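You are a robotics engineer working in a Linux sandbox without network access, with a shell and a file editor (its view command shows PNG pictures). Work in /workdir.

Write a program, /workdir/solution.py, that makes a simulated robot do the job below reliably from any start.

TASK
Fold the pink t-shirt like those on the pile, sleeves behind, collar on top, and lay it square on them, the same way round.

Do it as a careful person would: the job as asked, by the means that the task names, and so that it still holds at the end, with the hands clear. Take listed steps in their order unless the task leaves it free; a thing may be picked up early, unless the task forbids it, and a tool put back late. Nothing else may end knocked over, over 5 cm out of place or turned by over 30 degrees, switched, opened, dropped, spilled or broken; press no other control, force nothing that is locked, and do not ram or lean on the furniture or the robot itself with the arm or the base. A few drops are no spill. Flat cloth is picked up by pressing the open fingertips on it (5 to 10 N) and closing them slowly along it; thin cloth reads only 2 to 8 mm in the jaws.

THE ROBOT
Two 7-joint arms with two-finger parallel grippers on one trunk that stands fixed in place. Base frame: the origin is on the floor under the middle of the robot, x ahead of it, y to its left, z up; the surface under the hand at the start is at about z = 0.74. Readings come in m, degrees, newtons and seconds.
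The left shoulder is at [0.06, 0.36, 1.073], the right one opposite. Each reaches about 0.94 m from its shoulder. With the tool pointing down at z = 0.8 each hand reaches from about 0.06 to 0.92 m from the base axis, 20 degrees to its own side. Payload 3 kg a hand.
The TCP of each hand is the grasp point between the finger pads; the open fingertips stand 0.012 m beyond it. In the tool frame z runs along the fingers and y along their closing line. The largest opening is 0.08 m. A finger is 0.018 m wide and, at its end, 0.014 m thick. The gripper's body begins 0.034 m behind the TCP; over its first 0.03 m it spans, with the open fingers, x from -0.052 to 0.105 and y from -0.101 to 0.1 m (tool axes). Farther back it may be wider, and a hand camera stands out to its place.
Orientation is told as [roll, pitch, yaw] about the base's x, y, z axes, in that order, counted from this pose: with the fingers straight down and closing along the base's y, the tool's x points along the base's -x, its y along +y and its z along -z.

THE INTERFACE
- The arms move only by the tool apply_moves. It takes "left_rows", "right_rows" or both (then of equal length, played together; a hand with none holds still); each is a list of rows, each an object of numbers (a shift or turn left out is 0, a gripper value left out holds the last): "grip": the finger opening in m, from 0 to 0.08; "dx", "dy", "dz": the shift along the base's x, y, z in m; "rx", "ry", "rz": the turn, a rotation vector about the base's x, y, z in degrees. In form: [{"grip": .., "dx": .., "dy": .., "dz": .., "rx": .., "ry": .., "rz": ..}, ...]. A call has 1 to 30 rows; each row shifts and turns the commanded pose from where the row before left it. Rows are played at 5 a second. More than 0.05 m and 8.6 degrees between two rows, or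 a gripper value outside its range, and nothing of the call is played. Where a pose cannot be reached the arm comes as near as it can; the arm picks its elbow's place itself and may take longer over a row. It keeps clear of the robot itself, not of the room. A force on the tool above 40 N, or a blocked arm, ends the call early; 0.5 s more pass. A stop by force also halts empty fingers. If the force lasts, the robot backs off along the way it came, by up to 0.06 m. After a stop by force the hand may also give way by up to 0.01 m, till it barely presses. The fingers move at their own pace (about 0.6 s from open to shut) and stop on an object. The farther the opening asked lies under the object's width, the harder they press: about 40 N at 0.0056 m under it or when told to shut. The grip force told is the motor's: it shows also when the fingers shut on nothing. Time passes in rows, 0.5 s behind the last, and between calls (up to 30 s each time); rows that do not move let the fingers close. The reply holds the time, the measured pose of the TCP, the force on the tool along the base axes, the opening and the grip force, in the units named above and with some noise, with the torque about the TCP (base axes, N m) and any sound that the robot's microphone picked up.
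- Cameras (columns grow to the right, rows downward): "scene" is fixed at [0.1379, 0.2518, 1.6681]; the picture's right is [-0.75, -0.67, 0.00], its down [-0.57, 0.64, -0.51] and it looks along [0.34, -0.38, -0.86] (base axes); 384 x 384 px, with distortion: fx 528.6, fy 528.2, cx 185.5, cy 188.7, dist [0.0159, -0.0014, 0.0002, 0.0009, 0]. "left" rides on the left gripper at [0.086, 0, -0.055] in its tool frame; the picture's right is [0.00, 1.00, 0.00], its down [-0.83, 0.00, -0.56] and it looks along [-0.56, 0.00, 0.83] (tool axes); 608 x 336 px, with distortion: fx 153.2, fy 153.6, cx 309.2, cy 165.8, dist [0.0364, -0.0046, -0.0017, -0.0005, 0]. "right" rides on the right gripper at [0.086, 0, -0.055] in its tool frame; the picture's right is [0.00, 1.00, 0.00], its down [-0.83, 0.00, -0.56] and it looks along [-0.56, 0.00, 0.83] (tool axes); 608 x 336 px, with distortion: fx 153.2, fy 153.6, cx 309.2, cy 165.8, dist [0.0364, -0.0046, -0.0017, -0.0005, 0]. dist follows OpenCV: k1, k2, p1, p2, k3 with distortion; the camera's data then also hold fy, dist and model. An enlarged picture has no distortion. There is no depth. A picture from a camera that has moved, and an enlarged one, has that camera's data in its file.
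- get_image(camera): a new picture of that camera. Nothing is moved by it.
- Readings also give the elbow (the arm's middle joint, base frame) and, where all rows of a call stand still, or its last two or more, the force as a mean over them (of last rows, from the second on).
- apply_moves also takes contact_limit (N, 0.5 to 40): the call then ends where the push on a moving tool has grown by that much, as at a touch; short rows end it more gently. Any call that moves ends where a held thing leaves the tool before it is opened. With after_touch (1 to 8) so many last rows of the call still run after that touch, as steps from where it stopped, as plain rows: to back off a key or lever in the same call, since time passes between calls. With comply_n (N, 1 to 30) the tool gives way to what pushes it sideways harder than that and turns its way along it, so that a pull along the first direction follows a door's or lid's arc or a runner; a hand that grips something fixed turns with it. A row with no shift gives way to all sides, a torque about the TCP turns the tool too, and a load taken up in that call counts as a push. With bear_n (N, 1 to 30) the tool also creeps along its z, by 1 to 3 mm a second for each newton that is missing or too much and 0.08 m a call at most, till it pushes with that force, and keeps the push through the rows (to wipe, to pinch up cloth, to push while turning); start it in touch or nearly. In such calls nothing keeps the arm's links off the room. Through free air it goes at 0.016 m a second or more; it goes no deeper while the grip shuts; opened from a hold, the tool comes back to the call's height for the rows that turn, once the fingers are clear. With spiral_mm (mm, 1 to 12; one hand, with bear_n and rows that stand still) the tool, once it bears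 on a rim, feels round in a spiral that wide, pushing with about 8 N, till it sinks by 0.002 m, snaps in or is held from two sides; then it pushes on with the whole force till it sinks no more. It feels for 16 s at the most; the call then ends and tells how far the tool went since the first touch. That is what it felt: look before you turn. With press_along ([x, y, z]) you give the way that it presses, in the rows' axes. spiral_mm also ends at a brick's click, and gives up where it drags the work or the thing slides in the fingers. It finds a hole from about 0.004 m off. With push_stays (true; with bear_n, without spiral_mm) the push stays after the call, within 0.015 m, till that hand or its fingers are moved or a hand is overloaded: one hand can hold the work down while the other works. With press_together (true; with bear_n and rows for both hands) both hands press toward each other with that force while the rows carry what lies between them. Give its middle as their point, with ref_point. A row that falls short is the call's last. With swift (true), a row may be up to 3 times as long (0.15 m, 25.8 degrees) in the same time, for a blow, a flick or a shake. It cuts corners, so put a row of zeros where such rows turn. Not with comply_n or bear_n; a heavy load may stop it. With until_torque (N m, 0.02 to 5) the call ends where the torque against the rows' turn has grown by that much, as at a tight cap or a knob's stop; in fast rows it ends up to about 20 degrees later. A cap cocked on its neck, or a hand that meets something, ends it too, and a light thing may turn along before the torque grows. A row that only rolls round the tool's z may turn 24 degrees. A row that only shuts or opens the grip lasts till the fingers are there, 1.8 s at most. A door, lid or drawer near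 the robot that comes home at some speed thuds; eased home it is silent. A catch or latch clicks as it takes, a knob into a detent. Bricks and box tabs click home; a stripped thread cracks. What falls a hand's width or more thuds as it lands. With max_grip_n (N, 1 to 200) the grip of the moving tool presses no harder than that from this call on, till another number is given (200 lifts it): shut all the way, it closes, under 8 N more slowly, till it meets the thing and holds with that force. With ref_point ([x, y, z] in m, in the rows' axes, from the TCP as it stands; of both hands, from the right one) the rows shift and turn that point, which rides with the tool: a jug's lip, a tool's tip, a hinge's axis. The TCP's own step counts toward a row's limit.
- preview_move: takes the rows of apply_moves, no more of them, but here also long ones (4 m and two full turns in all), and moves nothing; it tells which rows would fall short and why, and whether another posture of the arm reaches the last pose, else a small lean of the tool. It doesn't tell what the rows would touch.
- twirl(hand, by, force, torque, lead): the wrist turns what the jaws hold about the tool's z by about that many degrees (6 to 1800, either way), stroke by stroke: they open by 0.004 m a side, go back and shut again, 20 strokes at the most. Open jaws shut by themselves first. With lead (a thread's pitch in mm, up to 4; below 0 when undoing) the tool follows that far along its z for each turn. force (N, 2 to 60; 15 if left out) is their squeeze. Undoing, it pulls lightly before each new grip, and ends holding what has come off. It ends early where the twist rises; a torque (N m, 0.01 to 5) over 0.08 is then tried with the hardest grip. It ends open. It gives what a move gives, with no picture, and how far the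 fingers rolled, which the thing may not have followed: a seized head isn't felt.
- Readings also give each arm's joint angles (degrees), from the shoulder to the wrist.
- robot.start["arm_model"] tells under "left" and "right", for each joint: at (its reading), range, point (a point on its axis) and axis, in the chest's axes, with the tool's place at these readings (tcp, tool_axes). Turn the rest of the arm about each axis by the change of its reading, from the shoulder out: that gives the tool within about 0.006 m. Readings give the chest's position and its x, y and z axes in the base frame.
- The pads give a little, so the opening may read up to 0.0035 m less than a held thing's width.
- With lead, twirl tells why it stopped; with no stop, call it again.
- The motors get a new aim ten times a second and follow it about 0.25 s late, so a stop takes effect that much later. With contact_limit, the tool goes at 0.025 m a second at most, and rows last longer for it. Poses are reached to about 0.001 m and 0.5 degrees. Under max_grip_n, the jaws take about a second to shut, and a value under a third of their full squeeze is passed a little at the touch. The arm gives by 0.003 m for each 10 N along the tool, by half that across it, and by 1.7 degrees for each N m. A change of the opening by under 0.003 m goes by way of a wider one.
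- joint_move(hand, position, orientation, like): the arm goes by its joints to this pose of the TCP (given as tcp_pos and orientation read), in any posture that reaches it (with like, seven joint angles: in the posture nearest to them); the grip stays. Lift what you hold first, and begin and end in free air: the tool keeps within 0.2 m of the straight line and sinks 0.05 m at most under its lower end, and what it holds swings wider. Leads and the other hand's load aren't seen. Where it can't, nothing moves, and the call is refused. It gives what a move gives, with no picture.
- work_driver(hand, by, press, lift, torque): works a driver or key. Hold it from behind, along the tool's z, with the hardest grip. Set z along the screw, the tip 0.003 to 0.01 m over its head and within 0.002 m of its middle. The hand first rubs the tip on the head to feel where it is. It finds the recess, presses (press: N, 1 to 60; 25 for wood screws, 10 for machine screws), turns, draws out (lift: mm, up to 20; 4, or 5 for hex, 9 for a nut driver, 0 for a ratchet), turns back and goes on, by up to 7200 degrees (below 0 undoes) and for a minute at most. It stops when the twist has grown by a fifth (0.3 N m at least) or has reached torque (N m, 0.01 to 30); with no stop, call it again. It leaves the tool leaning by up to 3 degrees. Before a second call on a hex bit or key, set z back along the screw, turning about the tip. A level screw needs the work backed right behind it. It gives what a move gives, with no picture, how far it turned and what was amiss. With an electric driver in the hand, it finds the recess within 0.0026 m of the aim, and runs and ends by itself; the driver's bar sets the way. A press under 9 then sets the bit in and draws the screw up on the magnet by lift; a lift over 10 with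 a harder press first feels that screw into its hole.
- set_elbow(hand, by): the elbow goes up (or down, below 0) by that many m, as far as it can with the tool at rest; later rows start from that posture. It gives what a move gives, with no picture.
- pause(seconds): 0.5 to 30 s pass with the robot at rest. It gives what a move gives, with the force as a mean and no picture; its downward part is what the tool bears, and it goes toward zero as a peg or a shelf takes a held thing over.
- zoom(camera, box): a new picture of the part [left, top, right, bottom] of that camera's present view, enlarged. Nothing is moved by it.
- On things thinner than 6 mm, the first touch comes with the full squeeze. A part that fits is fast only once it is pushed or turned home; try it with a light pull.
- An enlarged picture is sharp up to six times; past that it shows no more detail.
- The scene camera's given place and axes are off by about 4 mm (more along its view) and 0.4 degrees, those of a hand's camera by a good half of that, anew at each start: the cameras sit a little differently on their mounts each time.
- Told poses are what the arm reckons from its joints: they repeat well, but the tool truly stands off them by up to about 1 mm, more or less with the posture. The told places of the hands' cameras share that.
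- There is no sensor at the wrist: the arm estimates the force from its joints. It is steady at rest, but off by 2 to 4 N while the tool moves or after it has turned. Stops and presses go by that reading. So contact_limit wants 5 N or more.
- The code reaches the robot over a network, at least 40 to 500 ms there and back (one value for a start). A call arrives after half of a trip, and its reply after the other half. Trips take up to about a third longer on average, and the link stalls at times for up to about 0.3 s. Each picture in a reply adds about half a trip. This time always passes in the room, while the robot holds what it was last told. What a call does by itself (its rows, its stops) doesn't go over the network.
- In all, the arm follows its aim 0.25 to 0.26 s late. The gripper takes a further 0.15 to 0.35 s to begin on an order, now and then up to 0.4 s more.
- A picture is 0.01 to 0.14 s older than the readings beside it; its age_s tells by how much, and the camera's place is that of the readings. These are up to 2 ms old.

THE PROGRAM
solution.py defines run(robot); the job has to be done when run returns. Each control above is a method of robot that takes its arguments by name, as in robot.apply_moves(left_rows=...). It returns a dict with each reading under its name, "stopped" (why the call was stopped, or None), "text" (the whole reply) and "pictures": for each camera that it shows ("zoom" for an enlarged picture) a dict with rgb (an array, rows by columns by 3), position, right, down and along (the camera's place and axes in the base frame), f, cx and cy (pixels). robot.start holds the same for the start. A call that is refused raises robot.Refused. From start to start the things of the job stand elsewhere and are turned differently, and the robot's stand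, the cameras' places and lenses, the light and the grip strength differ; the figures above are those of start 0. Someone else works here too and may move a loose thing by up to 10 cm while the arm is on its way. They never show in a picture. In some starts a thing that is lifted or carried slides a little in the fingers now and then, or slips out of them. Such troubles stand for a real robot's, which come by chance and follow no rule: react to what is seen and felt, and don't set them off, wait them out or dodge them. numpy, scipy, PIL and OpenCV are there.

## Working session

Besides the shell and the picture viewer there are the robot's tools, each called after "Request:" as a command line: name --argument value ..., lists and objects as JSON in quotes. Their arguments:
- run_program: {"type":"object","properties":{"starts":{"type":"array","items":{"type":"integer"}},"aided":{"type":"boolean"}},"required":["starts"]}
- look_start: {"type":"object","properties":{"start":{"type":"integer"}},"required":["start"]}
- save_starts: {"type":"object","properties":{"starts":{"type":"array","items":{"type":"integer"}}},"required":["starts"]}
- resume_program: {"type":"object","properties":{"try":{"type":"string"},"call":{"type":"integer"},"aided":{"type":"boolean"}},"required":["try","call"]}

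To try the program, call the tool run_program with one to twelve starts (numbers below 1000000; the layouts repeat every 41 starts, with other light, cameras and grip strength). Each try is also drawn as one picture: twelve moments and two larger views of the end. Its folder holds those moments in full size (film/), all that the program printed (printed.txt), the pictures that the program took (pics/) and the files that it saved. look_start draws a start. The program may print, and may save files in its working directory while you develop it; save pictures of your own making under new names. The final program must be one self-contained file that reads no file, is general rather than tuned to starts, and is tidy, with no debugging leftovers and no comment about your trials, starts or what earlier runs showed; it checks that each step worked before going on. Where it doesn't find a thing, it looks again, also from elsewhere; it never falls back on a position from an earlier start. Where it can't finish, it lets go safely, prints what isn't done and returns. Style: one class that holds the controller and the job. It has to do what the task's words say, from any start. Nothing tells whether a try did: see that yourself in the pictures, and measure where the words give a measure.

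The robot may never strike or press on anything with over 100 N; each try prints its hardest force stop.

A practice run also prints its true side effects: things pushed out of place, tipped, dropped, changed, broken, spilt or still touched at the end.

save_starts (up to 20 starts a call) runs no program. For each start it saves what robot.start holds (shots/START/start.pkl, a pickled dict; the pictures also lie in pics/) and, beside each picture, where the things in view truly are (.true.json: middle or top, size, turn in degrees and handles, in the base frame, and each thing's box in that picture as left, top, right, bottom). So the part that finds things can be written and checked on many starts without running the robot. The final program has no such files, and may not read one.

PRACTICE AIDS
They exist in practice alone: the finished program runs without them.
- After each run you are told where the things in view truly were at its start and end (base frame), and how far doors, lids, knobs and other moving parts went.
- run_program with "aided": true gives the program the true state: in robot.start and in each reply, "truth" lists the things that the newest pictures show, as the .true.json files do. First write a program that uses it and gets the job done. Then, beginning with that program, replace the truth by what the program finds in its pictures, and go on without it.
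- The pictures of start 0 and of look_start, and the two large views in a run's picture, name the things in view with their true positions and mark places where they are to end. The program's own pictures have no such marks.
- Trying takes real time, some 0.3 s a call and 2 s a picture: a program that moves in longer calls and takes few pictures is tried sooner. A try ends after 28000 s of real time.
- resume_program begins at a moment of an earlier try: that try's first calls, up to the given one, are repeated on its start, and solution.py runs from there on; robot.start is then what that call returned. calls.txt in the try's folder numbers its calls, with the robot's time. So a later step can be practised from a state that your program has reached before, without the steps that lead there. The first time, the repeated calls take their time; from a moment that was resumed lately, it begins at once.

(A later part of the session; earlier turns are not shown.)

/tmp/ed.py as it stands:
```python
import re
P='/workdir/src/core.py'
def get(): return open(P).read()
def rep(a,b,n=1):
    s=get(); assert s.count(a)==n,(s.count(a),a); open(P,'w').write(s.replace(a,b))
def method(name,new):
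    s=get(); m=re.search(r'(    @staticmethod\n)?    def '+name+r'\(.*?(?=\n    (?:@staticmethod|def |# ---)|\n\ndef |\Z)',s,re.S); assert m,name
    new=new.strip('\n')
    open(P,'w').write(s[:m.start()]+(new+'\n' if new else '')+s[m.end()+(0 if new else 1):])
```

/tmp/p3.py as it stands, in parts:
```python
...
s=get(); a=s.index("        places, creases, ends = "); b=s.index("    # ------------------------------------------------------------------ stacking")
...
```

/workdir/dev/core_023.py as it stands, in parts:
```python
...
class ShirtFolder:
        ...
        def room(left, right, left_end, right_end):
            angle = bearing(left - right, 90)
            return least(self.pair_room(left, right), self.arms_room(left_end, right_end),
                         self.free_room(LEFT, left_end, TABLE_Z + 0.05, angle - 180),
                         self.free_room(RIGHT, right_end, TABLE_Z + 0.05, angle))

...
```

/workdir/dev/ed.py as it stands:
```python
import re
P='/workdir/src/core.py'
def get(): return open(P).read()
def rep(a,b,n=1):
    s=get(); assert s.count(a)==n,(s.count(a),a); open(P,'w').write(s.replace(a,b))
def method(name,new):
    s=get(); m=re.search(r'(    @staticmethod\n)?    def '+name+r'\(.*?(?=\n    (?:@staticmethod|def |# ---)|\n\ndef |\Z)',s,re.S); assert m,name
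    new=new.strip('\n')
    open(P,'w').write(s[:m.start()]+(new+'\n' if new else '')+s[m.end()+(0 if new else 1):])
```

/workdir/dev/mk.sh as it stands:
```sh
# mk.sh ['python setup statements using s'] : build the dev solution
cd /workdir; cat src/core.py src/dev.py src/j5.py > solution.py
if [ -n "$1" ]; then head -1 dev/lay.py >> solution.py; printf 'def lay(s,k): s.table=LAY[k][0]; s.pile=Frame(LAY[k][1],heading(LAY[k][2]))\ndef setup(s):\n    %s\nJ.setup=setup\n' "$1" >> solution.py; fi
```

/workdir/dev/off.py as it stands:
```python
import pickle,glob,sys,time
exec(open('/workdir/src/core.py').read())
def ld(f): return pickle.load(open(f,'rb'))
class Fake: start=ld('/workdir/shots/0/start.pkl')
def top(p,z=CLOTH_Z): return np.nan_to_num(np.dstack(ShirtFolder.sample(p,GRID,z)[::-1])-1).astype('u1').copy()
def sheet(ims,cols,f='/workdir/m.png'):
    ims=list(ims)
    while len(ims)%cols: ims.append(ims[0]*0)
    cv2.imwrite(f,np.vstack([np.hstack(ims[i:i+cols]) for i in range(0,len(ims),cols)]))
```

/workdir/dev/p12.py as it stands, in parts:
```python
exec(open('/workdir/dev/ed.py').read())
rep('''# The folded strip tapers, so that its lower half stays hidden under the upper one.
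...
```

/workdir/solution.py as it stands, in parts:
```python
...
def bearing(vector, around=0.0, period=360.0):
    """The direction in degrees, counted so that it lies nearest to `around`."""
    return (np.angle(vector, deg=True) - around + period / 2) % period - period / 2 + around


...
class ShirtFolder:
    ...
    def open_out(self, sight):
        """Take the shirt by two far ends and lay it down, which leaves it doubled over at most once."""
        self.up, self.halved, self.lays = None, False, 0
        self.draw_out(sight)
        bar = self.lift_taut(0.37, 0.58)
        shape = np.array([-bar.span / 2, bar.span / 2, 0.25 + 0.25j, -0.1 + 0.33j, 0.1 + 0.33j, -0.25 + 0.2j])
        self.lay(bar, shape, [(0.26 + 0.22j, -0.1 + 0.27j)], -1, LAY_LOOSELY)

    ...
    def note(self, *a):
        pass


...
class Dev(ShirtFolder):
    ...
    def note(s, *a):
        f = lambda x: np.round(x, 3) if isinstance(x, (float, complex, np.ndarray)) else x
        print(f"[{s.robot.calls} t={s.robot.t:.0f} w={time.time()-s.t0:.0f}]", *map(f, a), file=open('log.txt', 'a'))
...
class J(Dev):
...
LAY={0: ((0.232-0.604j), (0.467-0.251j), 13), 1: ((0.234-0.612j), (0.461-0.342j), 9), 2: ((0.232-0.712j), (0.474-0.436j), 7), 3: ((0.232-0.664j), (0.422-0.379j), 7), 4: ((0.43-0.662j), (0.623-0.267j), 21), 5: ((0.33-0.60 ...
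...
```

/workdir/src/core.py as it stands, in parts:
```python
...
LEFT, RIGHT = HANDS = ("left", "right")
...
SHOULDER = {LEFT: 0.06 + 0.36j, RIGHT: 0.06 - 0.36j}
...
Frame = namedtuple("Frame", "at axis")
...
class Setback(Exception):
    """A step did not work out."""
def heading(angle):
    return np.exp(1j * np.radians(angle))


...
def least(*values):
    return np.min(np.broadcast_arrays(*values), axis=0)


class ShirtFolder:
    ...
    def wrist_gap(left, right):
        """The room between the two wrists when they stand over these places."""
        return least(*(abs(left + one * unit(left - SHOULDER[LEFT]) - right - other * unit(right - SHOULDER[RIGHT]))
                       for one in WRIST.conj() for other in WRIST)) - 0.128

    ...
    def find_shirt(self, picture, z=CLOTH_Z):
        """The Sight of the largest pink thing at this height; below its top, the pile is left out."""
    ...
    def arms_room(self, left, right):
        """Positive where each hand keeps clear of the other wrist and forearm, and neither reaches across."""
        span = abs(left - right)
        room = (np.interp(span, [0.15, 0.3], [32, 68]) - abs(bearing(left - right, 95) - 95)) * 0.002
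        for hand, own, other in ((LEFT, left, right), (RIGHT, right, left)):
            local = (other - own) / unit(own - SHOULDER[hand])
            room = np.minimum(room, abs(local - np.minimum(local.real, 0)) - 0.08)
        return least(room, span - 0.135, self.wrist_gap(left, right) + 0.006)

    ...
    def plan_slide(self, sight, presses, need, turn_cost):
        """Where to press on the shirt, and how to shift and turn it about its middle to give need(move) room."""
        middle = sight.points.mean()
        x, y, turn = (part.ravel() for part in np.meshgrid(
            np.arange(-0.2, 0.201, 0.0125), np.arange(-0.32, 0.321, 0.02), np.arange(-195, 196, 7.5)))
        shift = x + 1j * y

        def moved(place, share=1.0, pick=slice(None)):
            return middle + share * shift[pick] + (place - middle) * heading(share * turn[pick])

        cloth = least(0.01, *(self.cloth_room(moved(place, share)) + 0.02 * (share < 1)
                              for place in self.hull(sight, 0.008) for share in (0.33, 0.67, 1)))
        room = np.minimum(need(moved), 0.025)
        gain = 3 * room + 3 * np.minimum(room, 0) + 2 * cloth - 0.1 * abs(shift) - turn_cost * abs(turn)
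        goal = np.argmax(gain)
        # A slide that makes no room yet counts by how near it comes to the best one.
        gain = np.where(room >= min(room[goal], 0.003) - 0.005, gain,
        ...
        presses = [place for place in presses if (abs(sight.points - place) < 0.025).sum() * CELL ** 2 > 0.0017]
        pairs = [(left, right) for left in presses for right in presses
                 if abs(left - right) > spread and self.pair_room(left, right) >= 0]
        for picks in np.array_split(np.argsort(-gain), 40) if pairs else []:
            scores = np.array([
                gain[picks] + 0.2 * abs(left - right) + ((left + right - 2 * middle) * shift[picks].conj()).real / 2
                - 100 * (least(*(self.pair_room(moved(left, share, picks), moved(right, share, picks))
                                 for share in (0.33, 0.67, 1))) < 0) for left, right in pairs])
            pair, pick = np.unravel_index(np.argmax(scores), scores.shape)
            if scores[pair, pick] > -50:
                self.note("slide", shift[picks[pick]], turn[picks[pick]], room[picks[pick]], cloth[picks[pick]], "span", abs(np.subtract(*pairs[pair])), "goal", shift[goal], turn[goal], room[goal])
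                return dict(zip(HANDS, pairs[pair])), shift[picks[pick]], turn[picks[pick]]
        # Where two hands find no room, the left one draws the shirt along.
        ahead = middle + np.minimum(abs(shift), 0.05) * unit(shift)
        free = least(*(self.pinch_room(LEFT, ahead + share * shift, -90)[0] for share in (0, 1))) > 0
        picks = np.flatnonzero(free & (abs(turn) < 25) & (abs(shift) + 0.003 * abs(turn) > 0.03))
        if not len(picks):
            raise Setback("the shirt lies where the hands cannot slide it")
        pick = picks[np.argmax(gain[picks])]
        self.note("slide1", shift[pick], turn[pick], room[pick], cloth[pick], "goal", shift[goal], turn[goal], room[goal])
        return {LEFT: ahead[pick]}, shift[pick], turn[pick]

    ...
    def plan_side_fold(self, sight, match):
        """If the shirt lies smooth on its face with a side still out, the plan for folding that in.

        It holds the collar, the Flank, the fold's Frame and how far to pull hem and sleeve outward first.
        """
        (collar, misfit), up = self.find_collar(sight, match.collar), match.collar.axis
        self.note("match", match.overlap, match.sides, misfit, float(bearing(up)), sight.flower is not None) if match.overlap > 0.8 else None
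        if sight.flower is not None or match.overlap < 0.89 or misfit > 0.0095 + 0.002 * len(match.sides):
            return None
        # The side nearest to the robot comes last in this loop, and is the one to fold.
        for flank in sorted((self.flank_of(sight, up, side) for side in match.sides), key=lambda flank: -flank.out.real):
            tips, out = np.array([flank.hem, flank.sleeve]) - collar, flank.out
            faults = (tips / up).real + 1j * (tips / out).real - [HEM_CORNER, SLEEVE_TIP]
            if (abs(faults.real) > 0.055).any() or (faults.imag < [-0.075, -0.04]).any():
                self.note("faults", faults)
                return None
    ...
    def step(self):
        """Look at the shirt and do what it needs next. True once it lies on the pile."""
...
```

View /workdir/m.png

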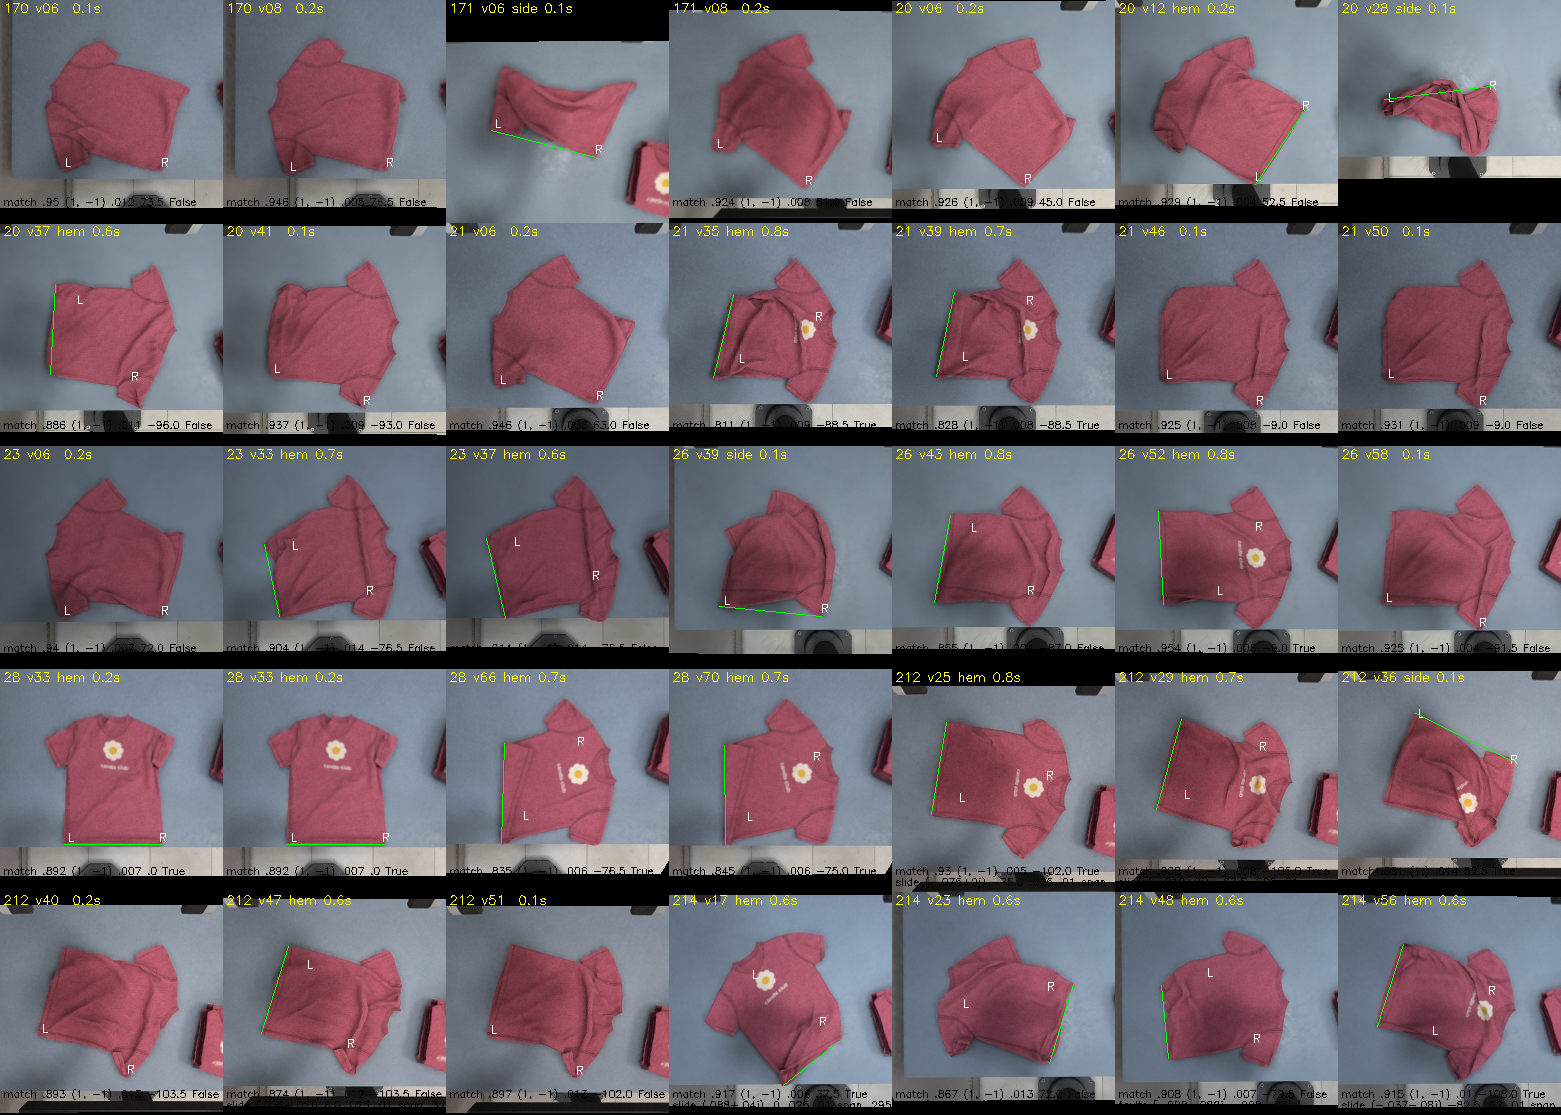

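```bash
cd /workdir && cat > /tmp/ed4.py <<'E'
exec(open('/workdir/dev/ed.py').read())
rep("if sight.flower is not None or match.overlap < 0.89 or misfit > 0.0095 + 0.002 * len(match.sides):","if sight.flower is not None or match.overlap < max(0.878, 0.815 + 8 * misfit) or misfit > 0.0135:")
E
python /tmp/ed4.py; cat > src/j6.py <<'E'
FORCE = {}
def layout(s): return min(LAY, key=lambda k: abs(LAY[k][1] - (s.pile_home or s.pile.at)) + abs(LAY[k][0] - s.table) + 0.002 * abs(LAY[k][2] - bearing(s.pile.axis)))
def forced(s, kind):
    if not hasattr(s, 'force'): s.force = list(FORCE.get(layout(s), ''))
    if s.force[:1] == [kind]: s.force.pop(0); s.note('FORCED', kind); return True
def plan_side_fold(s, sight, match):
    plan = ShirtFolder.plan_side_fold(s, sight, match)
    if plan and forced(s, 'h'): s.hem = True
    if plan and len(match.sides) == 1 and forced(s, '1'): s.one = len(s.lays)
    if getattr(s, 'one', -1) == len(s.lays): return None
    s.one = -1
    if s.lays[-1:] == ['hem']: s.hem = False
    return None if getattr(s, 'hem', 0) else plan
def spread(s, sight, match):
    return s.open_out(sight) if s.lays and forced(s, 'o') else ShirtFolder.spread(s, sight, match)
def fold_across(s, sight, *a):
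    return s.open_out(sight) if forced(s, 's') else ShirtFolder.fold_across(s, sight, *a)
J.plan_side_fold = plan_side_fold; J.spread = spread; J.fold_across = fold_across
E
bash dev/mk.sh 's.limit=520; FORCE.update({26:"h",20:"h",23:"h",24:"h",7:"o",9:"o",27:"o"})'; cat src/j6.py >> solution.py; d=runs/032_start28; ls $d/*.pkl | head -22 | xargs -n1 basename | paste -sd' '; python dev/fake.py $d/v03*r.pkl $d/v{01,04,06,08,10,12,14,16}*l.pkl 2>&1 | cut -c1-150 | tail -30
```

```text
v01_survey_l.pkl v02_survey_r.pkl v03_draw_out_r.pkl v04_survey_l.pkl v05_survey_r.pkl v06_survey_l.pkl v07_survey_r.pkl v08_survey_l.pkl v09_survey_r.pkl v10_survey_l.pkl v11_survey_r.pkl v12_survey_l.pkl v13_survey_r.pkl v14_survey_l.pkl v15_survey_r.pkl v16_survey_l.pkl v17_survey_r.pkl v18_stack_r.pkl v19_check_stack_r.pkl v20_survey_l.pkl v21_survey_r.pkl v22_draw_out_r.pkl
[227 t=401 w=18] edge 0.002 0.091
[227 t=401 w=18] need -0.085
[227 t=401 w=19] slide (-0.075+0.06j) 15.0 0.025 0.01 span 0.31 goal (-0.075+0.06j) 15.0 0.025
[235 t=413 w=19] survey v46 area 0.131 table (0.432-0.656j) pile (0.757-0.407j) -19.0
[235 t=413 w=19] box (0.621+0.139j) 82.171 (0.483+0.36j) 0.752 None
[235 t=413 w=19] match 0.934 (-1,) 0.008 85.5 False
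[235 t=413 w=19] edge 0.002 0.096
[238 t=419 w=19] pinch l:[0.8095,0.2447,0.7533] [0,0,-96] q[2,0,0,49] F[0,0,0] o=0.003 r:[0.6548,-0.0906,0.7533] [0,0,84] q[15,5,0,58] F[0,0,0] o=0.00
[244 t=428 w=19] survey v48 area 0.091 table (0.432-0.656j) pile (0.757-0.407j) -19.0
[244 t=428 w=19] box (0.565+0.148j) 85.883 (0.489+0.199j) 0.932 None
[244 t=428 w=19] skew 0.108
[244 t=428 w=19] need -0.145
[244 t=428 w=20] slide (0.125-0.16j) 67.5 -0.011 0.004 span 0.315 goal (0.138-0.06j) 75.0 -0.013
[252 t=444 w=20] survey v50 area 0.092 table (0.432-0.656j) pile (0.757-0.407j) -19.0
[252 t=444 w=20] box (0.7+0.025j) 159.855 (0.494+0.199j) 0.934 None
[252 t=444 w=20] skew 0.115
[252 t=444 w=20] need -0.013
[252 t=444 w=22] slide 0.02j 0.0 -0.013 0.01 span 0.315 goal (-0.025+0j) 52.5 -0.008
[260 t=457 w=22] survey v52 area 0.045 table (0.432-0.656j) pile (0.757-0.407j) -19.0
[260 t=457 w=22] box (0.715+0.015j) 156.739 (0.248+0.207j) 0.882 (-0.015+0j)
[263 t=462 w=22] pinch l:[0.5869,-0.0291,0.7533] [0,0,-61] q[2,0,0,49] F[0,0,0] o=0.003 r:[0.57,-0.4066,1.27] [0,4,0] q[15,5,0,58] F[0,0,0] o=0.08
[269 t=475 w=22] pinch l:[0.6,0.37,0.98] [0,0,-90] q[2,0,0,49] F[0,0,0] o=0.003 r:[0.5885,0.0378,0.7533] [0,0,97] q[15,5,0,58] F[0,0,0] o=0.003
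[272 t=480 w=22] taut 0.397 0.58
[273 t=481 w=22] lay (0.85+0.09j) 85 -1 room 0.028 cloth 0.071 stroke 0.47
[279 t=491 w=22] survey v55 area 0.036 table (0.432-0.656j) pile (0.757-0.407j) -19.0
[282 t=497 w=22] pinch l:[0.7341,0.0814,0.7533] [0,0,-49] q[2,0,0,49] F[0,0,0] o=0.003 r:[0.57,-0.4066,1.27] [0,4,0] q[15,5,0,58] F[0,0,0] o=0.08
[288 t=510 w=23] pinch l:[0.6,0.37,0.98] [0,0,-90] q[2,0,0,49] F[0,0,0] o=0.003 r:[0.5885,0.0378,0.7533] [0,0,97] q[15,5,0,58] F[0,0,0] o=0.003
[291 t=514 w=23] taut 0.397 0.58
[292 t=515 w=23] lay (0.85+0.09j) 85 -1 room 0.028 cloth 0.071 stroke 0.47
The shirt is not folded and stacked: the shirt would not fold neatly
```

```bash
cd /workdir && cat > /tmp/ed5.py <<'E'
exec(open('/workdir/dev/ed.py').read())
rep('''        return least(room, span - 0.135, self.wrist_gap(left, right) + 0.006)''','''        # Splaying the hands makes room for the wrists, but not close to a shoulder, where a wrist is nearly straight.
        splay = np.interp(least(abs(left - SHOULDER[LEFT]), abs(right - SHOULDER[RIGHT])), [0.42, 0.52], [0.004, 0.032])
        return least(room, span - 0.135, self.wrist_gap(left, right) + splay)''')
E
python /tmp/ed5.py; cat > dev/e28.py <<'E'
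# planned slide for first strips of given runs
exec(open('/workdir/dev/off.py').read())
class S(ShirtFolder):
    def note(s,*a):
        if a[0] in('slide','slide1'): print(*[np.round(x,3) if isinstance(x,(float,complex,np.ndarray)) else x for x in a],end=' ')
    def set_down_fingers(s,*a): raise Setback('')
    def survey(s,z): return s.find_shirt(s.p,z)
for d in sys.argv[1:]:
    seen=False
    for l in open(d+'/log.txt'):
        m=re.search(r'survey v(\d+)',l)
        if m: v=m[1]
        if '] box' in l: w=l.split()
        if '] skew' in l:
            p=ld(glob.glob(f'{d}/v{v}_*pkl')[0]); s=S(Fake); s.p=p; s.table=p['table']; s.pile=Frame(*p['pile']); s.up=heading(float(w[5]))
            print(d[5:],v,w[4],round(float(w[5])),end=' ')
            try: s.step()
            except Setback as e: print(e)
E
python dev/e28.py runs/032_*
```

```text
032_start20 45 (0.553+0.12j) -91 slide (0.013-0.06j) -60.0 0.01 0.01 span 0.329 goal (0.013-0.06j) -60.0 0.01 
032_start20 47 (0.563+0.056j) -150 
032_start21 12 (0.545+0.18j) 61 slide (0.075-0.16j) 120.0 0.016 0.01 span 0.329 goal (0.075-0.1j) 135.0 0.017 
032_start21 14 (0.619+0.026j) -179 
032_start212 12 (0.502+0.249j) 60 slide (0.038-0.2j) 105.0 0.013 0.01 span 0.315 goal (0.038-0.2j) 105.0 0.013 
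032_start212 14 (0.536+0.054j) 165 
032_start212 62 (0.466+0.235j) -93 slide (0.088-0.14j) -75.0 -0.095 0.01 span 0.329 goal (0.088-0.16j) -90.0 0.007 
032_start212 64 (0.595+0.073j) -167 slide1 (-0.012-0.02j) -22.5 0.007 0.01 goal (-0.012-0.02j) -22.5 0.007 
032_start212 66 (0.596+0.073j) -167 slide 0j 0.0 -0.129 0.01 span 0.329 goal (-0.012-0.02j) -22.5 0.005 
032_start213 12 (0.565+0.1j) 89 slide (0.125-0.08j) 75.0 0.012 0.004 span 0.329 goal (0.138-0.06j) 75.0 0.008 
032_start213 14 (0.69+0.018j) 163 
032_start213 35 (0.571+0.199j) 81 slide (0.113-0.18j) 82.5 0.012 0.003 span 0.329 goal (0.125-0.12j) 90.0 0.009 
032_start213 37 (0.697+0.041j) 164 
032_start22 28 (0.582+0.221j) 79 slide (0.113-0.18j) 82.5 0.004 0.01 span 0.329 goal (0.113-0.18j) 82.5 0.004 
032_start22 30 (0.692+0.04j) 160 
032_start22 51 (0.585+0.144j) 82 slide (0.1-0.12j) 82.5 0.007 0.008 span 0.329 goal (0.113-0.08j) 82.5 0.007 
032_start22 53 (0.687+0.045j) 156 slide (0.013-0.02j) 7.5 0.006 0.01 span 0.315 goal (0.013+0.02j) 7.5 0.006 
032_start23 12 (0.575+0.209j) 86 slide (0.125-0.2j) 82.5 0.009 0.007 span 0.315 goal (0.125-0.12j) 82.5 0.011 
032_start23 14 (0.702+0.056j) 161 
032_start24 12 (0.506+0.272j) 64 slide (0.125-0.2j) 112.5 0.009 0.01 span 0.329 goal (0.125-0.2j) 112.5 0.009 
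032_start24 14 (0.555+0.097j) 176 
032_start25 12 (0.553+0.108j) 86 slide (0.138-0.1j) 82.5 0.01 0.005 span 0.329 goal (0.15-0.04j) 82.5 0.01 
032_start25 14 (0.689+0.049j) 161 
032_start25 53 (0.564+0.226j) 81 slide (0.125-0.2j) 82.5 0.012 0.009 span 0.329 goal (0.138-0.16j) 90.0 0.011 
032_start25 55 (0.688+0.026j) 163 
032_start26 12 (0.557+0.302j) 69 slide (0.05-0.2j) 97.5 0.011 0.01 span 0.315 goal (0.05-0.2j) 97.5 0.011 
032_start26 14 (0.61+0.107j) 166 
032_start26 64 (0.463+0.182j) -89 slide (0.113-0.04j) -60.0 0.001 0.01 span 0.31 goal (0.125-0.04j) -67.5 0.003 
032_start26 66 (0.572+0.143j) -148 
032_start27 12 (0.524+0.17j) 52 slide (-0.012-0.16j) 120.0 0.016 0.01 span 0.329 goal (0.088-0.08j) 150.0 0.019 
032_start27 14 (0.533+0.05j) 164 
032_start28 12 (0.565+0.148j) 86 slide (0.15-0.06j) 82.5 0.007 0.01 span 0.237 goal (0.15-0.08j) 82.5 0.008 
032_start28 14 (0.7+0.025j) 160 
```

```bash
cd /workdir && cat > /tmp/ed6.py <<'E'
exec(open('/workdir/dev/ed.py').read())
s=get(); a=s.index('            pair, pick = np.unravel_index(np.argmax(scores)'); b=s.index('        # Where two hands find no room')
rep(s[a:b],'''            if scores.max() > -50:
                pair, pick = pairs[np.argmax(scores.max(axis=1))], picks[np.argmax(scores.max(axis=0))]
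                self.note("slide", shift[pick], turn[pick], room[pick], cloth[pick], "span", abs(np.subtract(*pair)), "goal", shift[goal], turn[goal], room[goal])
                if room[pick] > -0.03 or worthwhile[pick]:
                    return dict(zip(HANDS, pair)), shift[pick], turn[pick]
                break
''')
rep("free & (abs(turn) < 25) & (abs(shift) + 0.003 * abs(turn) > 0.03))","free & worthwhile & (abs(turn) < 25))")
rep('''        shift = x + 1j * y

''','''        shift = x + 1j * y
        worthwhile = abs(shift) + 0.003 * abs(turn) > 0.03

''')
E
python /tmp/ed6.py; python dev/e28.py runs/032_start212; bash dev/mk.sh 's.limit=520; FORCE.update({26:"h",20:"h",23:"h",24:"h",7:"o",9:"o",27:"o"})'; cat src/j6.py >> solution.py; d=runs/028_start49; python dev/fake.py $d/v03*r.pkl $d/v{01,04,06,08,10,12,14,16,16,16}*l.pkl 2>&1 | cut -c1-150 | grep -v pinch| tail -12; grep -n "pile slid\|stack" /tmp/fk/log.txt | head; cp src/core.py src/core_037.py
```

```text
032_start212 12 (0.502+0.249j) 60 slide (0.038-0.2j) 105.0 0.013 0.01 span 0.315 goal (0.038-0.2j) 105.0 0.013 
032_start212 14 (0.536+0.054j) 165 
032_start212 62 (0.466+0.235j) -93 slide (0.088-0.14j) -75.0 -0.095 0.01 span 0.329 goal (0.088-0.16j) -90.0 0.007 
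032_start212 64 (0.595+0.073j) -167 slide1 (-0.012-0.02j) -22.5 0.007 0.01 goal (-0.012-0.02j) -22.5 0.007 
032_start212 66 (0.596+0.073j) -167 slide 0j 0.0 -0.129 0.01 span 0.329 goal (-0.012-0.02j) -22.5 0.005 slide1 (-0.012-0.02j) -22.5 0.005 0.01 goal (-0.012-0.02j) -22.5 0.005 
[266 t=465 w=18] box (0.703-0.022j) 164.564 (0.494+0.198j) 0.917 None
[266 t=465 w=18] skew 0.117
[276 t=484 w=18] survey v58 area 0.044 table (0.432-0.666j) pile (0.718-0.419j) 24.0
[276 t=484 w=18] box (0.705-0.038j) -11.328 (0.245+0.201j) 0.9 (0.008+0.001j)
[281 t=494 w=18] pile slid (-0.047+0.041j)
[284 t=497 w=18] survey v60 area 0.044 table (0.432-0.666j) pile (0.718-0.419j) 24.0
[284 t=497 w=18] box (0.705-0.039j) -11.83 (0.246+0.201j) 0.898 (0.008+0.002j)
[289 t=507 w=18] pile slid (-0.047+0.041j)
[292 t=510 w=18] survey v62 area 0.044 table (0.432-0.666j) pile (0.718-0.419j) 24.0
[292 t=510 w=18] box (0.705-0.039j) -11.87 (0.246+0.201j) 0.898 (0.008+0.002j)
[297 t=520 w=18] pile slid (-0.047+0.041j)
The shirt is not folded and stacked: the shirt would not fold neatly
50:[83 t=146 w=6] pile slid (-0.047+0.041j)
54:[91 t=159 w=6] pile slid (-0.047+0.041j)
58:[99 t=173 w=6] pile slid (-0.047+0.041j)
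109:[182 t=320 w=12] pile slid (-0.047+0.041j)
113:[190 t=333 w=12] pile slid (-0.047+0.041j)
117:[198 t=346 w=12] pile slid (-0.047+0.041j)
168:[281 t=494 w=18] pile slid (-0.047+0.041j)
172:[289 t=507 w=18] pile slid (-0.047+0.041j)
176:[297 t=520 w=18] pile slid (-0.047+0.041j)
```

Request:
run_program --starts '[69,62,63,66,254,67,61,64,65,253,255,68]' --aided true

```text
start 69: the program ran to its end; ended at 534 s after 233 calls; force stops 1, the hardest at 40 N; side effects: class pile was pushed out of place; picture: runs/037_start69/film.png
truly, at the start (base frame, m): pink t-shirt middle [0.616, 0.011, 0.765], its own corners (two of the hem, then the upper outer ends) [[0.533, 0.034, 0.742], [0.605, -0.02, 0.754], [0.622, 0.113, 0.741], [0.581, -0.055, 0.741]], the middle of its top edge [0.704, 0.077, 0.743], 19% lying open; folded pink t-shirt middle [0.753, -0.408, 0.792], turned -110.0 degrees; folded pink t-shirt middle [0.752, -0.418, 0.771], turned -109.0 degrees; folded pink t-shirt middle [0.76, -0.412, 0.75], turned -112.0 degrees
truly, at the end (base frame, m): pink t-shirt middle [0.738, 0.107, 0.744], its own corners (two of the hem, then the upper outer ends) [[0.441, 0.189, 0.75], [0.68, 0.38, 0.742], [1.014, 0.173, 0.747], [0.625, -0.109, 0.748]], the middle of its top edge [0.873, -0.064, 0.742], 92% lying open; folded pink t-shirt middle [0.617, -0.288, 0.792], turned -110.0 degrees; folded pink t-shirt middle [0.625, -0.293, 0.75], turned -112.0 degrees; folded pink t-shirt middle [0.618, -0.299, 0.771], turned -109.0 degrees
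The shirt is not folded and stacked: a pose was out of reach

start 62: the program ran to its end; ended at 550 s after 243 calls; force stops 0; side effects: class pile was pushed out of place; picture: runs/037_start62/film.png
truly, at the start (base frame, m): pink t-shirt middle [0.563, 0.059, 0.765], its own corners (two of the hem, then the upper outer ends) [[0.479, 0.075, 0.742], [0.555, 0.027, 0.754], [0.56, 0.161, 0.741], [0.534, -0.01, 0.741]], the middle of its top edge [0.645, 0.133, 0.743], 19% lying open; folded pink t-shirt middle [0.644, -0.366, 0.792], turned -113.0 degrees; folded pink t-shirt middle [0.643, -0.374, 0.771], turned -112.0 degrees; folded pink t-shirt middle [0.651, -0.368, 0.75], turned -114.0 degrees
truly, at the end (base frame, m): pink t-shirt middle [0.552, 0.176, 0.768], its own corners (two of the hem, then the upper outer ends) [[0.525, 0.265, 0.746], [0.532, 0.091, 0.744], [0.511, 0.036, 0.749], [0.539, 0.19, 0.757]], the middle of its top edge [0.579, 0.192, 0.745], 20% lying open; folded pink t-shirt middle [0.587, -0.31, 0.792], turned -113.0 degrees; folded pink t-shirt middle [0.586, -0.317, 0.771], turned -112.0 degrees; folded pink t-shirt middle [0.594, -0.312, 0.75], turned -115.0 degrees
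The shirt is not folded and stacked: a pose was out of reach

start 63: the program ran to its end; ended at 531 s after 222 calls; force stops 0; side effects: class pile was pushed out of place; picture: runs/037_start63/film.png
truly, at the start (base frame, m): pink t-shirt middle [0.617, 0.022, 0.765], its own corners (two of the hem, then the upper outer ends) [[0.532, 0.009, 0.742], [0.62, -0.011, 0.754], [0.581, 0.117, 0.741], [0.612, -0.053, 0.741]], the middle of its top edge [0.671, 0.117, 0.743], 19% lying open; folded pink t-shirt middle [0.728, -0.348, 0.792], turned -79.0 degrees; folded pink t-shirt middle [0.735, -0.348, 0.771], turned -78.0 degrees; folded pink t-shirt middle [0.739, -0.341, 0.75], turned -81.0 degrees
truly, at the end (base frame, m): pink t-shirt middle [0.688, 0.082, 0.747], its own corners (two of the hem, then the upper outer ends) [[0.936, 0.051, 0.757], [0.899, 0.01, 0.757], [0.59, 0.153, 0.752], [0.575, 0.058, 0.763]], the middle of its top edge [0.477, 0.131, 0.742], 51% lying open; folded pink t-shirt middle [0.688, -0.315, 0.792], turned -80.0 degrees; folded pink t-shirt middle [0.699, -0.309, 0.75], turned -81.0 degrees; folded pink t-shirt middle [0.694, -0.316, 0.771], turned -78.0 degrees
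The shirt is not folded and stacked: the shirt did not fall open

start 66: the program ran to its end; ended at 537 s after 240 calls; force stops 1, the hardest at 40 N; side effects: class pile was pushed out of place; picture: runs/037_start66/film.png
truly, at the start (base frame, m): pink t-shirt middle [0.626, 0.021, 0.765], its own corners (two of the hem, then the upper outer ends) [[0.547, -0.011, 0.742], [0.637, -0.01, 0.754], [0.569, 0.106, 0.741], [0.639, -0.052, 0.741]], the middle of its top edge [0.656, 0.127, 0.743], 19% lying open; folded pink t-shirt middle [0.639, -0.418, 0.792], turned -90.0 degrees; folded pink t-shirt middle [0.644, -0.424, 0.771], turned -89.0 degrees; folded pink t-shirt middle [0.647, -0.42, 0.75], turned -92.0 degrees
truly, at the end (base frame, m): pink t-shirt middle [0.617, 0.259, 0.743], its own corners (two of the hem, then the upper outer ends) [[0.894, 0.131, 0.745], [0.825, 0.444, 0.758], [0.451, 0.494, 0.744], [0.556, -0.005, 0.744]], the middle of its top edge [0.418, 0.22, 0.716], 95% lying open
The shirt is not folded and stacked: the shirt did not fall open

start 254: the program ran to its end; ended at 528 s after 221 calls; force stops 0; side effects: none; picture: runs/037_start254/film.png
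truly, at the start (base frame, m): pink t-shirt middle [0.621, -0.025, 0.765], its own corners (two of the hem, then the upper outer ends) [[0.535, -0.027, 0.742], [0.619, -0.058, 0.754], [0.597, 0.074, 0.741], [0.606, -0.099, 0.741]], the middle of its top edge [0.686, 0.063, 0.743], 19% lying open; folded pink t-shirt middle [0.72, -0.419, 0.792], turned -66.0 degrees; folded pink t-shirt middle [0.726, -0.424, 0.771], turned -65.0 degrees; folded pink t-shirt middle [0.729, -0.416, 0.75], turned -67.0 degrees
truly, at the end (base frame, m): pink t-shirt middle [0.59, 0.305, 0.741], its own corners (two of the hem, then the upper outer ends) [[0.73, 0.04, 0.742], [0.86, 0.345, 0.746], [0.657, 0.567, 0.748], [0.421, 0.141, 0.664]], the middle of its top edge [0.423, 0.42, 0.736], 83% lying open
The shirt is not folded and stacked: a pose was out of reach

start 67: the program ran to its end; ended at 503 s after 203 calls; force stops 0; side effects: none; picture: runs/037_start67/film.png
truly, at the start (base frame, m): pink t-shirt middle [0.539, 0.007, 0.765], its own corners (two of the hem, then the upper outer ends) [[0.454, 0.018, 0.742], [0.533, -0.026, 0.754], [0.531, 0.108, 0.741], [0.514, -0.064, 0.741]], the middle of its top edge [0.617, 0.084, 0.743], 19% lying open; folded pink t-shirt middle [0.608, -0.239, 0.792], turned -117.0 degrees; folded pink t-shirt middle [0.607, -0.243, 0.771], turned -116.0 degrees; folded pink t-shirt middle [0.615, -0.239, 0.75], turned -119.0 degrees
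truly, at the end (base frame, m): pink t-shirt middle [0.613, -0.235, 0.815], its own corners (two of the hem, then the upper outer ends) [[0.729, -0.24, 0.806], [0.677, -0.353, 0.81], [0.591, -0.263, 0.807], [0.639, -0.27, 0.807]], the middle of its top edge [0.716, -0.303, 0.807], 30% lying open; folded pink t-shirt middle [0.608, -0.239, 0.792], turned -117.0 degrees; folded pink t-shirt middle [0.607, -0.243, 0.771], turned -116.0 degrees; folded pink t-shirt middle [0.615, -0.239, 0.75], turned -119.0 degrees

start 61: the program ran to its end; ended at 529 s after 232 calls; force stops 0; side effects: none; picture: runs/037_start61/film.png
truly, at the start (base frame, m): pink t-shirt middle [0.494, -0.066, 0.765], its own corners (two of the hem, then the upper outer ends) [[0.409, -0.079, 0.742], [0.497, -0.099, 0.754], [0.458, 0.029, 0.741], [0.49, -0.141, 0.741]], the middle of its top edge [0.547, 0.03, 0.743], 19% lying open; folded pink t-shirt middle [0.472, -0.407, 0.792], turned -69.0 degrees; folded pink t-shirt middle [0.478, -0.413, 0.771], turned -67.0 degrees; folded pink t-shirt middle [0.481, -0.403, 0.75], turned -70.0 degrees
truly, at the end (base frame, m): pink t-shirt middle [0.544, 0.085, 0.748], its own corners (two of the hem, then the upper outer ends) [[0.624, 0.254, 0.742], [0.502, 0.293, 0.759], [0.289, 0.004, 0.747], [0.796, 0.037, 0.748]], the middle of its top edge [0.541, -0.093, 0.742], 70% lying open; folded pink t-shirt middle [0.472, -0.407, 0.792], turned -69.0 degrees
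The shirt is not folded and stacked: stopped in row 14 (left hand): the held thing left the tool; the commanded pose is now the measured one

start 64: the program ran to its end; ended at 538 s after 215 calls; force stops 0; side effects: none; picture: runs/037_start64/film.png
truly, at the start (base frame, m): pink t-shirt middle [0.628, 0.028, 0.765], its own corners (two of the hem, then the upper outer ends) [[0.549, 0.063, 0.742], [0.613, -0.001, 0.754], [0.649, 0.128, 0.741], [0.584, -0.032, 0.741]], the middle of its top edge [0.725, 0.08, 0.743], 19% lying open; folded pink t-shirt middle [0.637, -0.356, 0.792], turned -68.0 degrees; folded pink t-shirt middle [0.643, -0.361, 0.771], turned -67.0 degrees; folded pink t-shirt middle [0.647, -0.352, 0.75], turned -70.0 degrees
truly, at the end (base frame, m): pink t-shirt middle [0.57, 0.276, 0.737], its own corners (two of the hem, then the upper outer ends) [[0.742, 0.035, 0.748], [0.848, 0.327, 0.742], [0.567, 0.557, 0.741], [0.424, 0.088, 0.664]], the middle of its top edge [0.418, 0.365, 0.682], 82% lying open
The shirt is not folded and stacked: the shirt does not slide as it should

start 65: the program ran to its end; ended at 495 s after 212 calls; force stops 0; side effects: none; picture: runs/037_start65/film.png
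truly, at the start (base frame, m): pink t-shirt middle [0.49, 0.01, 0.765], its own corners (two of the hem, then the upper outer ends) [[0.407, 0.031, 0.742], [0.48, -0.022, 0.754], [0.493, 0.112, 0.741], [0.457, -0.057, 0.741]], the middle of its top edge [0.576, 0.078, 0.743], 19% lying open; folded pink t-shirt middle [0.425, -0.224, 0.792], turned -92.0 degrees; folded pink t-shirt middle [0.427, -0.231, 0.771], turned -91.0 degrees; folded pink t-shirt middle [0.433, -0.228, 0.75], turned -93.0 degrees
truly, at the end (base frame, m): pink t-shirt middle [0.425, -0.221, 0.816], its own corners (two of the hem, then the upper outer ends) [[0.546, -0.19, 0.805], [0.507, -0.255, 0.806], [0.468, -0.177, 0.827], [0.451, -0.15, 0.82]], the middle of its top edge [0.547, -0.237, 0.806], 27% lying open; folded pink t-shirt middle [0.425, -0.224, 0.792], turned -92.0 degrees; folded pink t-shirt middle [0.427, -0.231, 0.771], turned -91.0 degrees; folded pink t-shirt middle [0.433, -0.228, 0.75], turned -93.0 degrees

start 253: the program ran to its end; ended at 520 s after 213 calls; force stops 0; side effects: none; picture: runs/037_start253/film.png
truly, at the start (base frame, m): pink t-shirt middle [0.408, 0.096, 0.765], its own corners (two of the hem, then the upper outer ends) [[0.324, 0.077, 0.742], [0.413, 0.064, 0.754], [0.364, 0.188, 0.741], [0.408, 0.021, 0.741]], the middle of its top edge [0.453, 0.196, 0.743], 19% lying open; folded pink t-shirt middle [0.41, -0.244, 0.792], turned -104.0 degrees; folded pink t-shirt middle [0.41, -0.259, 0.771], turned -103.0 degrees; folded pink t-shirt middle [0.417, -0.252, 0.75], turned -105.0 degrees
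truly, at the end (base frame, m): pink t-shirt middle [0.545, 0.186, 0.746], its own corners (two of the hem, then the upper outer ends) [[0.311, 0.349, 0.742], [0.575, 0.464, 0.755], [0.755, 0.131, 0.76], [0.426, 0.037, 0.741]], the middle of its top edge [0.637, -0.02, 0.742], 83% lying open
The shirt is not folded and stacked: the fingers hold no cloth

start 255: the program ran to its end; ended at 528 s after 208 calls; force stops 0; side effects: none; picture: runs/037_start255/film.png
truly, at the start (base frame, m): pink t-shirt middle [0.559, 0.174, 0.765], its own corners (two of the hem, then the upper outer ends) [[0.475, 0.159, 0.742], [0.563, 0.141, 0.754], [0.521, 0.268, 0.741], [0.556, 0.099, 0.741]], the middle of its top edge [0.611, 0.271, 0.743], 19% lying open; folded pink t-shirt middle [0.558, -0.197, 0.792], turned -77.0 degrees; folded pink t-shirt middle [0.564, -0.197, 0.771], turned -76.0 degrees; folded pink t-shirt middle [0.569, -0.19, 0.75], turned -79.0 degrees
truly, at the end (base frame, m): pink t-shirt middle [0.56, 0.169, 0.746], its own corners (two of the hem, then the upper outer ends) [[0.828, 0.292, 0.751], [0.775, -0.001, 0.752], [0.491, -0.028, 0.76], [0.448, 0.398, 0.745]], the middle of its top edge [0.351, 0.146, 0.742], 81% lying open; folded pink t-shirt middle [0.558, -0.197, 0.792], turned -77.0 degrees; folded pink t-shirt middle [0.569, -0.19, 0.75], turned -79.0 degrees; folded pink t-shirt middle [0.564, -0.197, 0.771], turned -76.0 degrees
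The shirt is not folded and stacked: the shirt would not fold neatly

start 68: the program ran to its end; ended at 255 s after 100 calls; force stops 0; side effects: none; picture: runs/037_start68/film.png
truly, at the start (base frame, m): pink t-shirt middle [0.508, 0.052, 0.765], its own corners (two of the hem, then the upper outer ends) [[0.423, 0.04, 0.742], [0.511, 0.019, 0.754], [0.473, 0.148, 0.741], [0.502, -0.023, 0.741]], the middle of its top edge [0.563, 0.147, 0.743], 19% lying open; folded pink t-shirt middle [0.447, -0.352, 0.792], turned -80.0 degrees; folded pink t-shirt middle [0.453, -0.352, 0.771], turned -79.0 degrees; folded pink t-shirt middle [0.458, -0.345, 0.75], turned -81.0 degrees
truly, at the end (base frame, m): pink t-shirt middle [0.445, -0.347, 0.814], its own corners (two of the hem, then the upper outer ends) [[0.55, -0.313, 0.812], [0.537, -0.366, 0.811], [0.477, -0.309, 0.819], [0.504, -0.325, 0.81]], the middle of its top edge [0.565, -0.327, 0.805], 28% lying open; folded pink t-shirt middle [0.447, -0.352, 0.792], turned -80.0 degrees; folded pink t-shirt middle [0.453, -0.352, 0.771], turned -79.0 degrees; folded pink t-shirt middle [0.458, -0.345, 0.75], turned -81.0 degrees
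```

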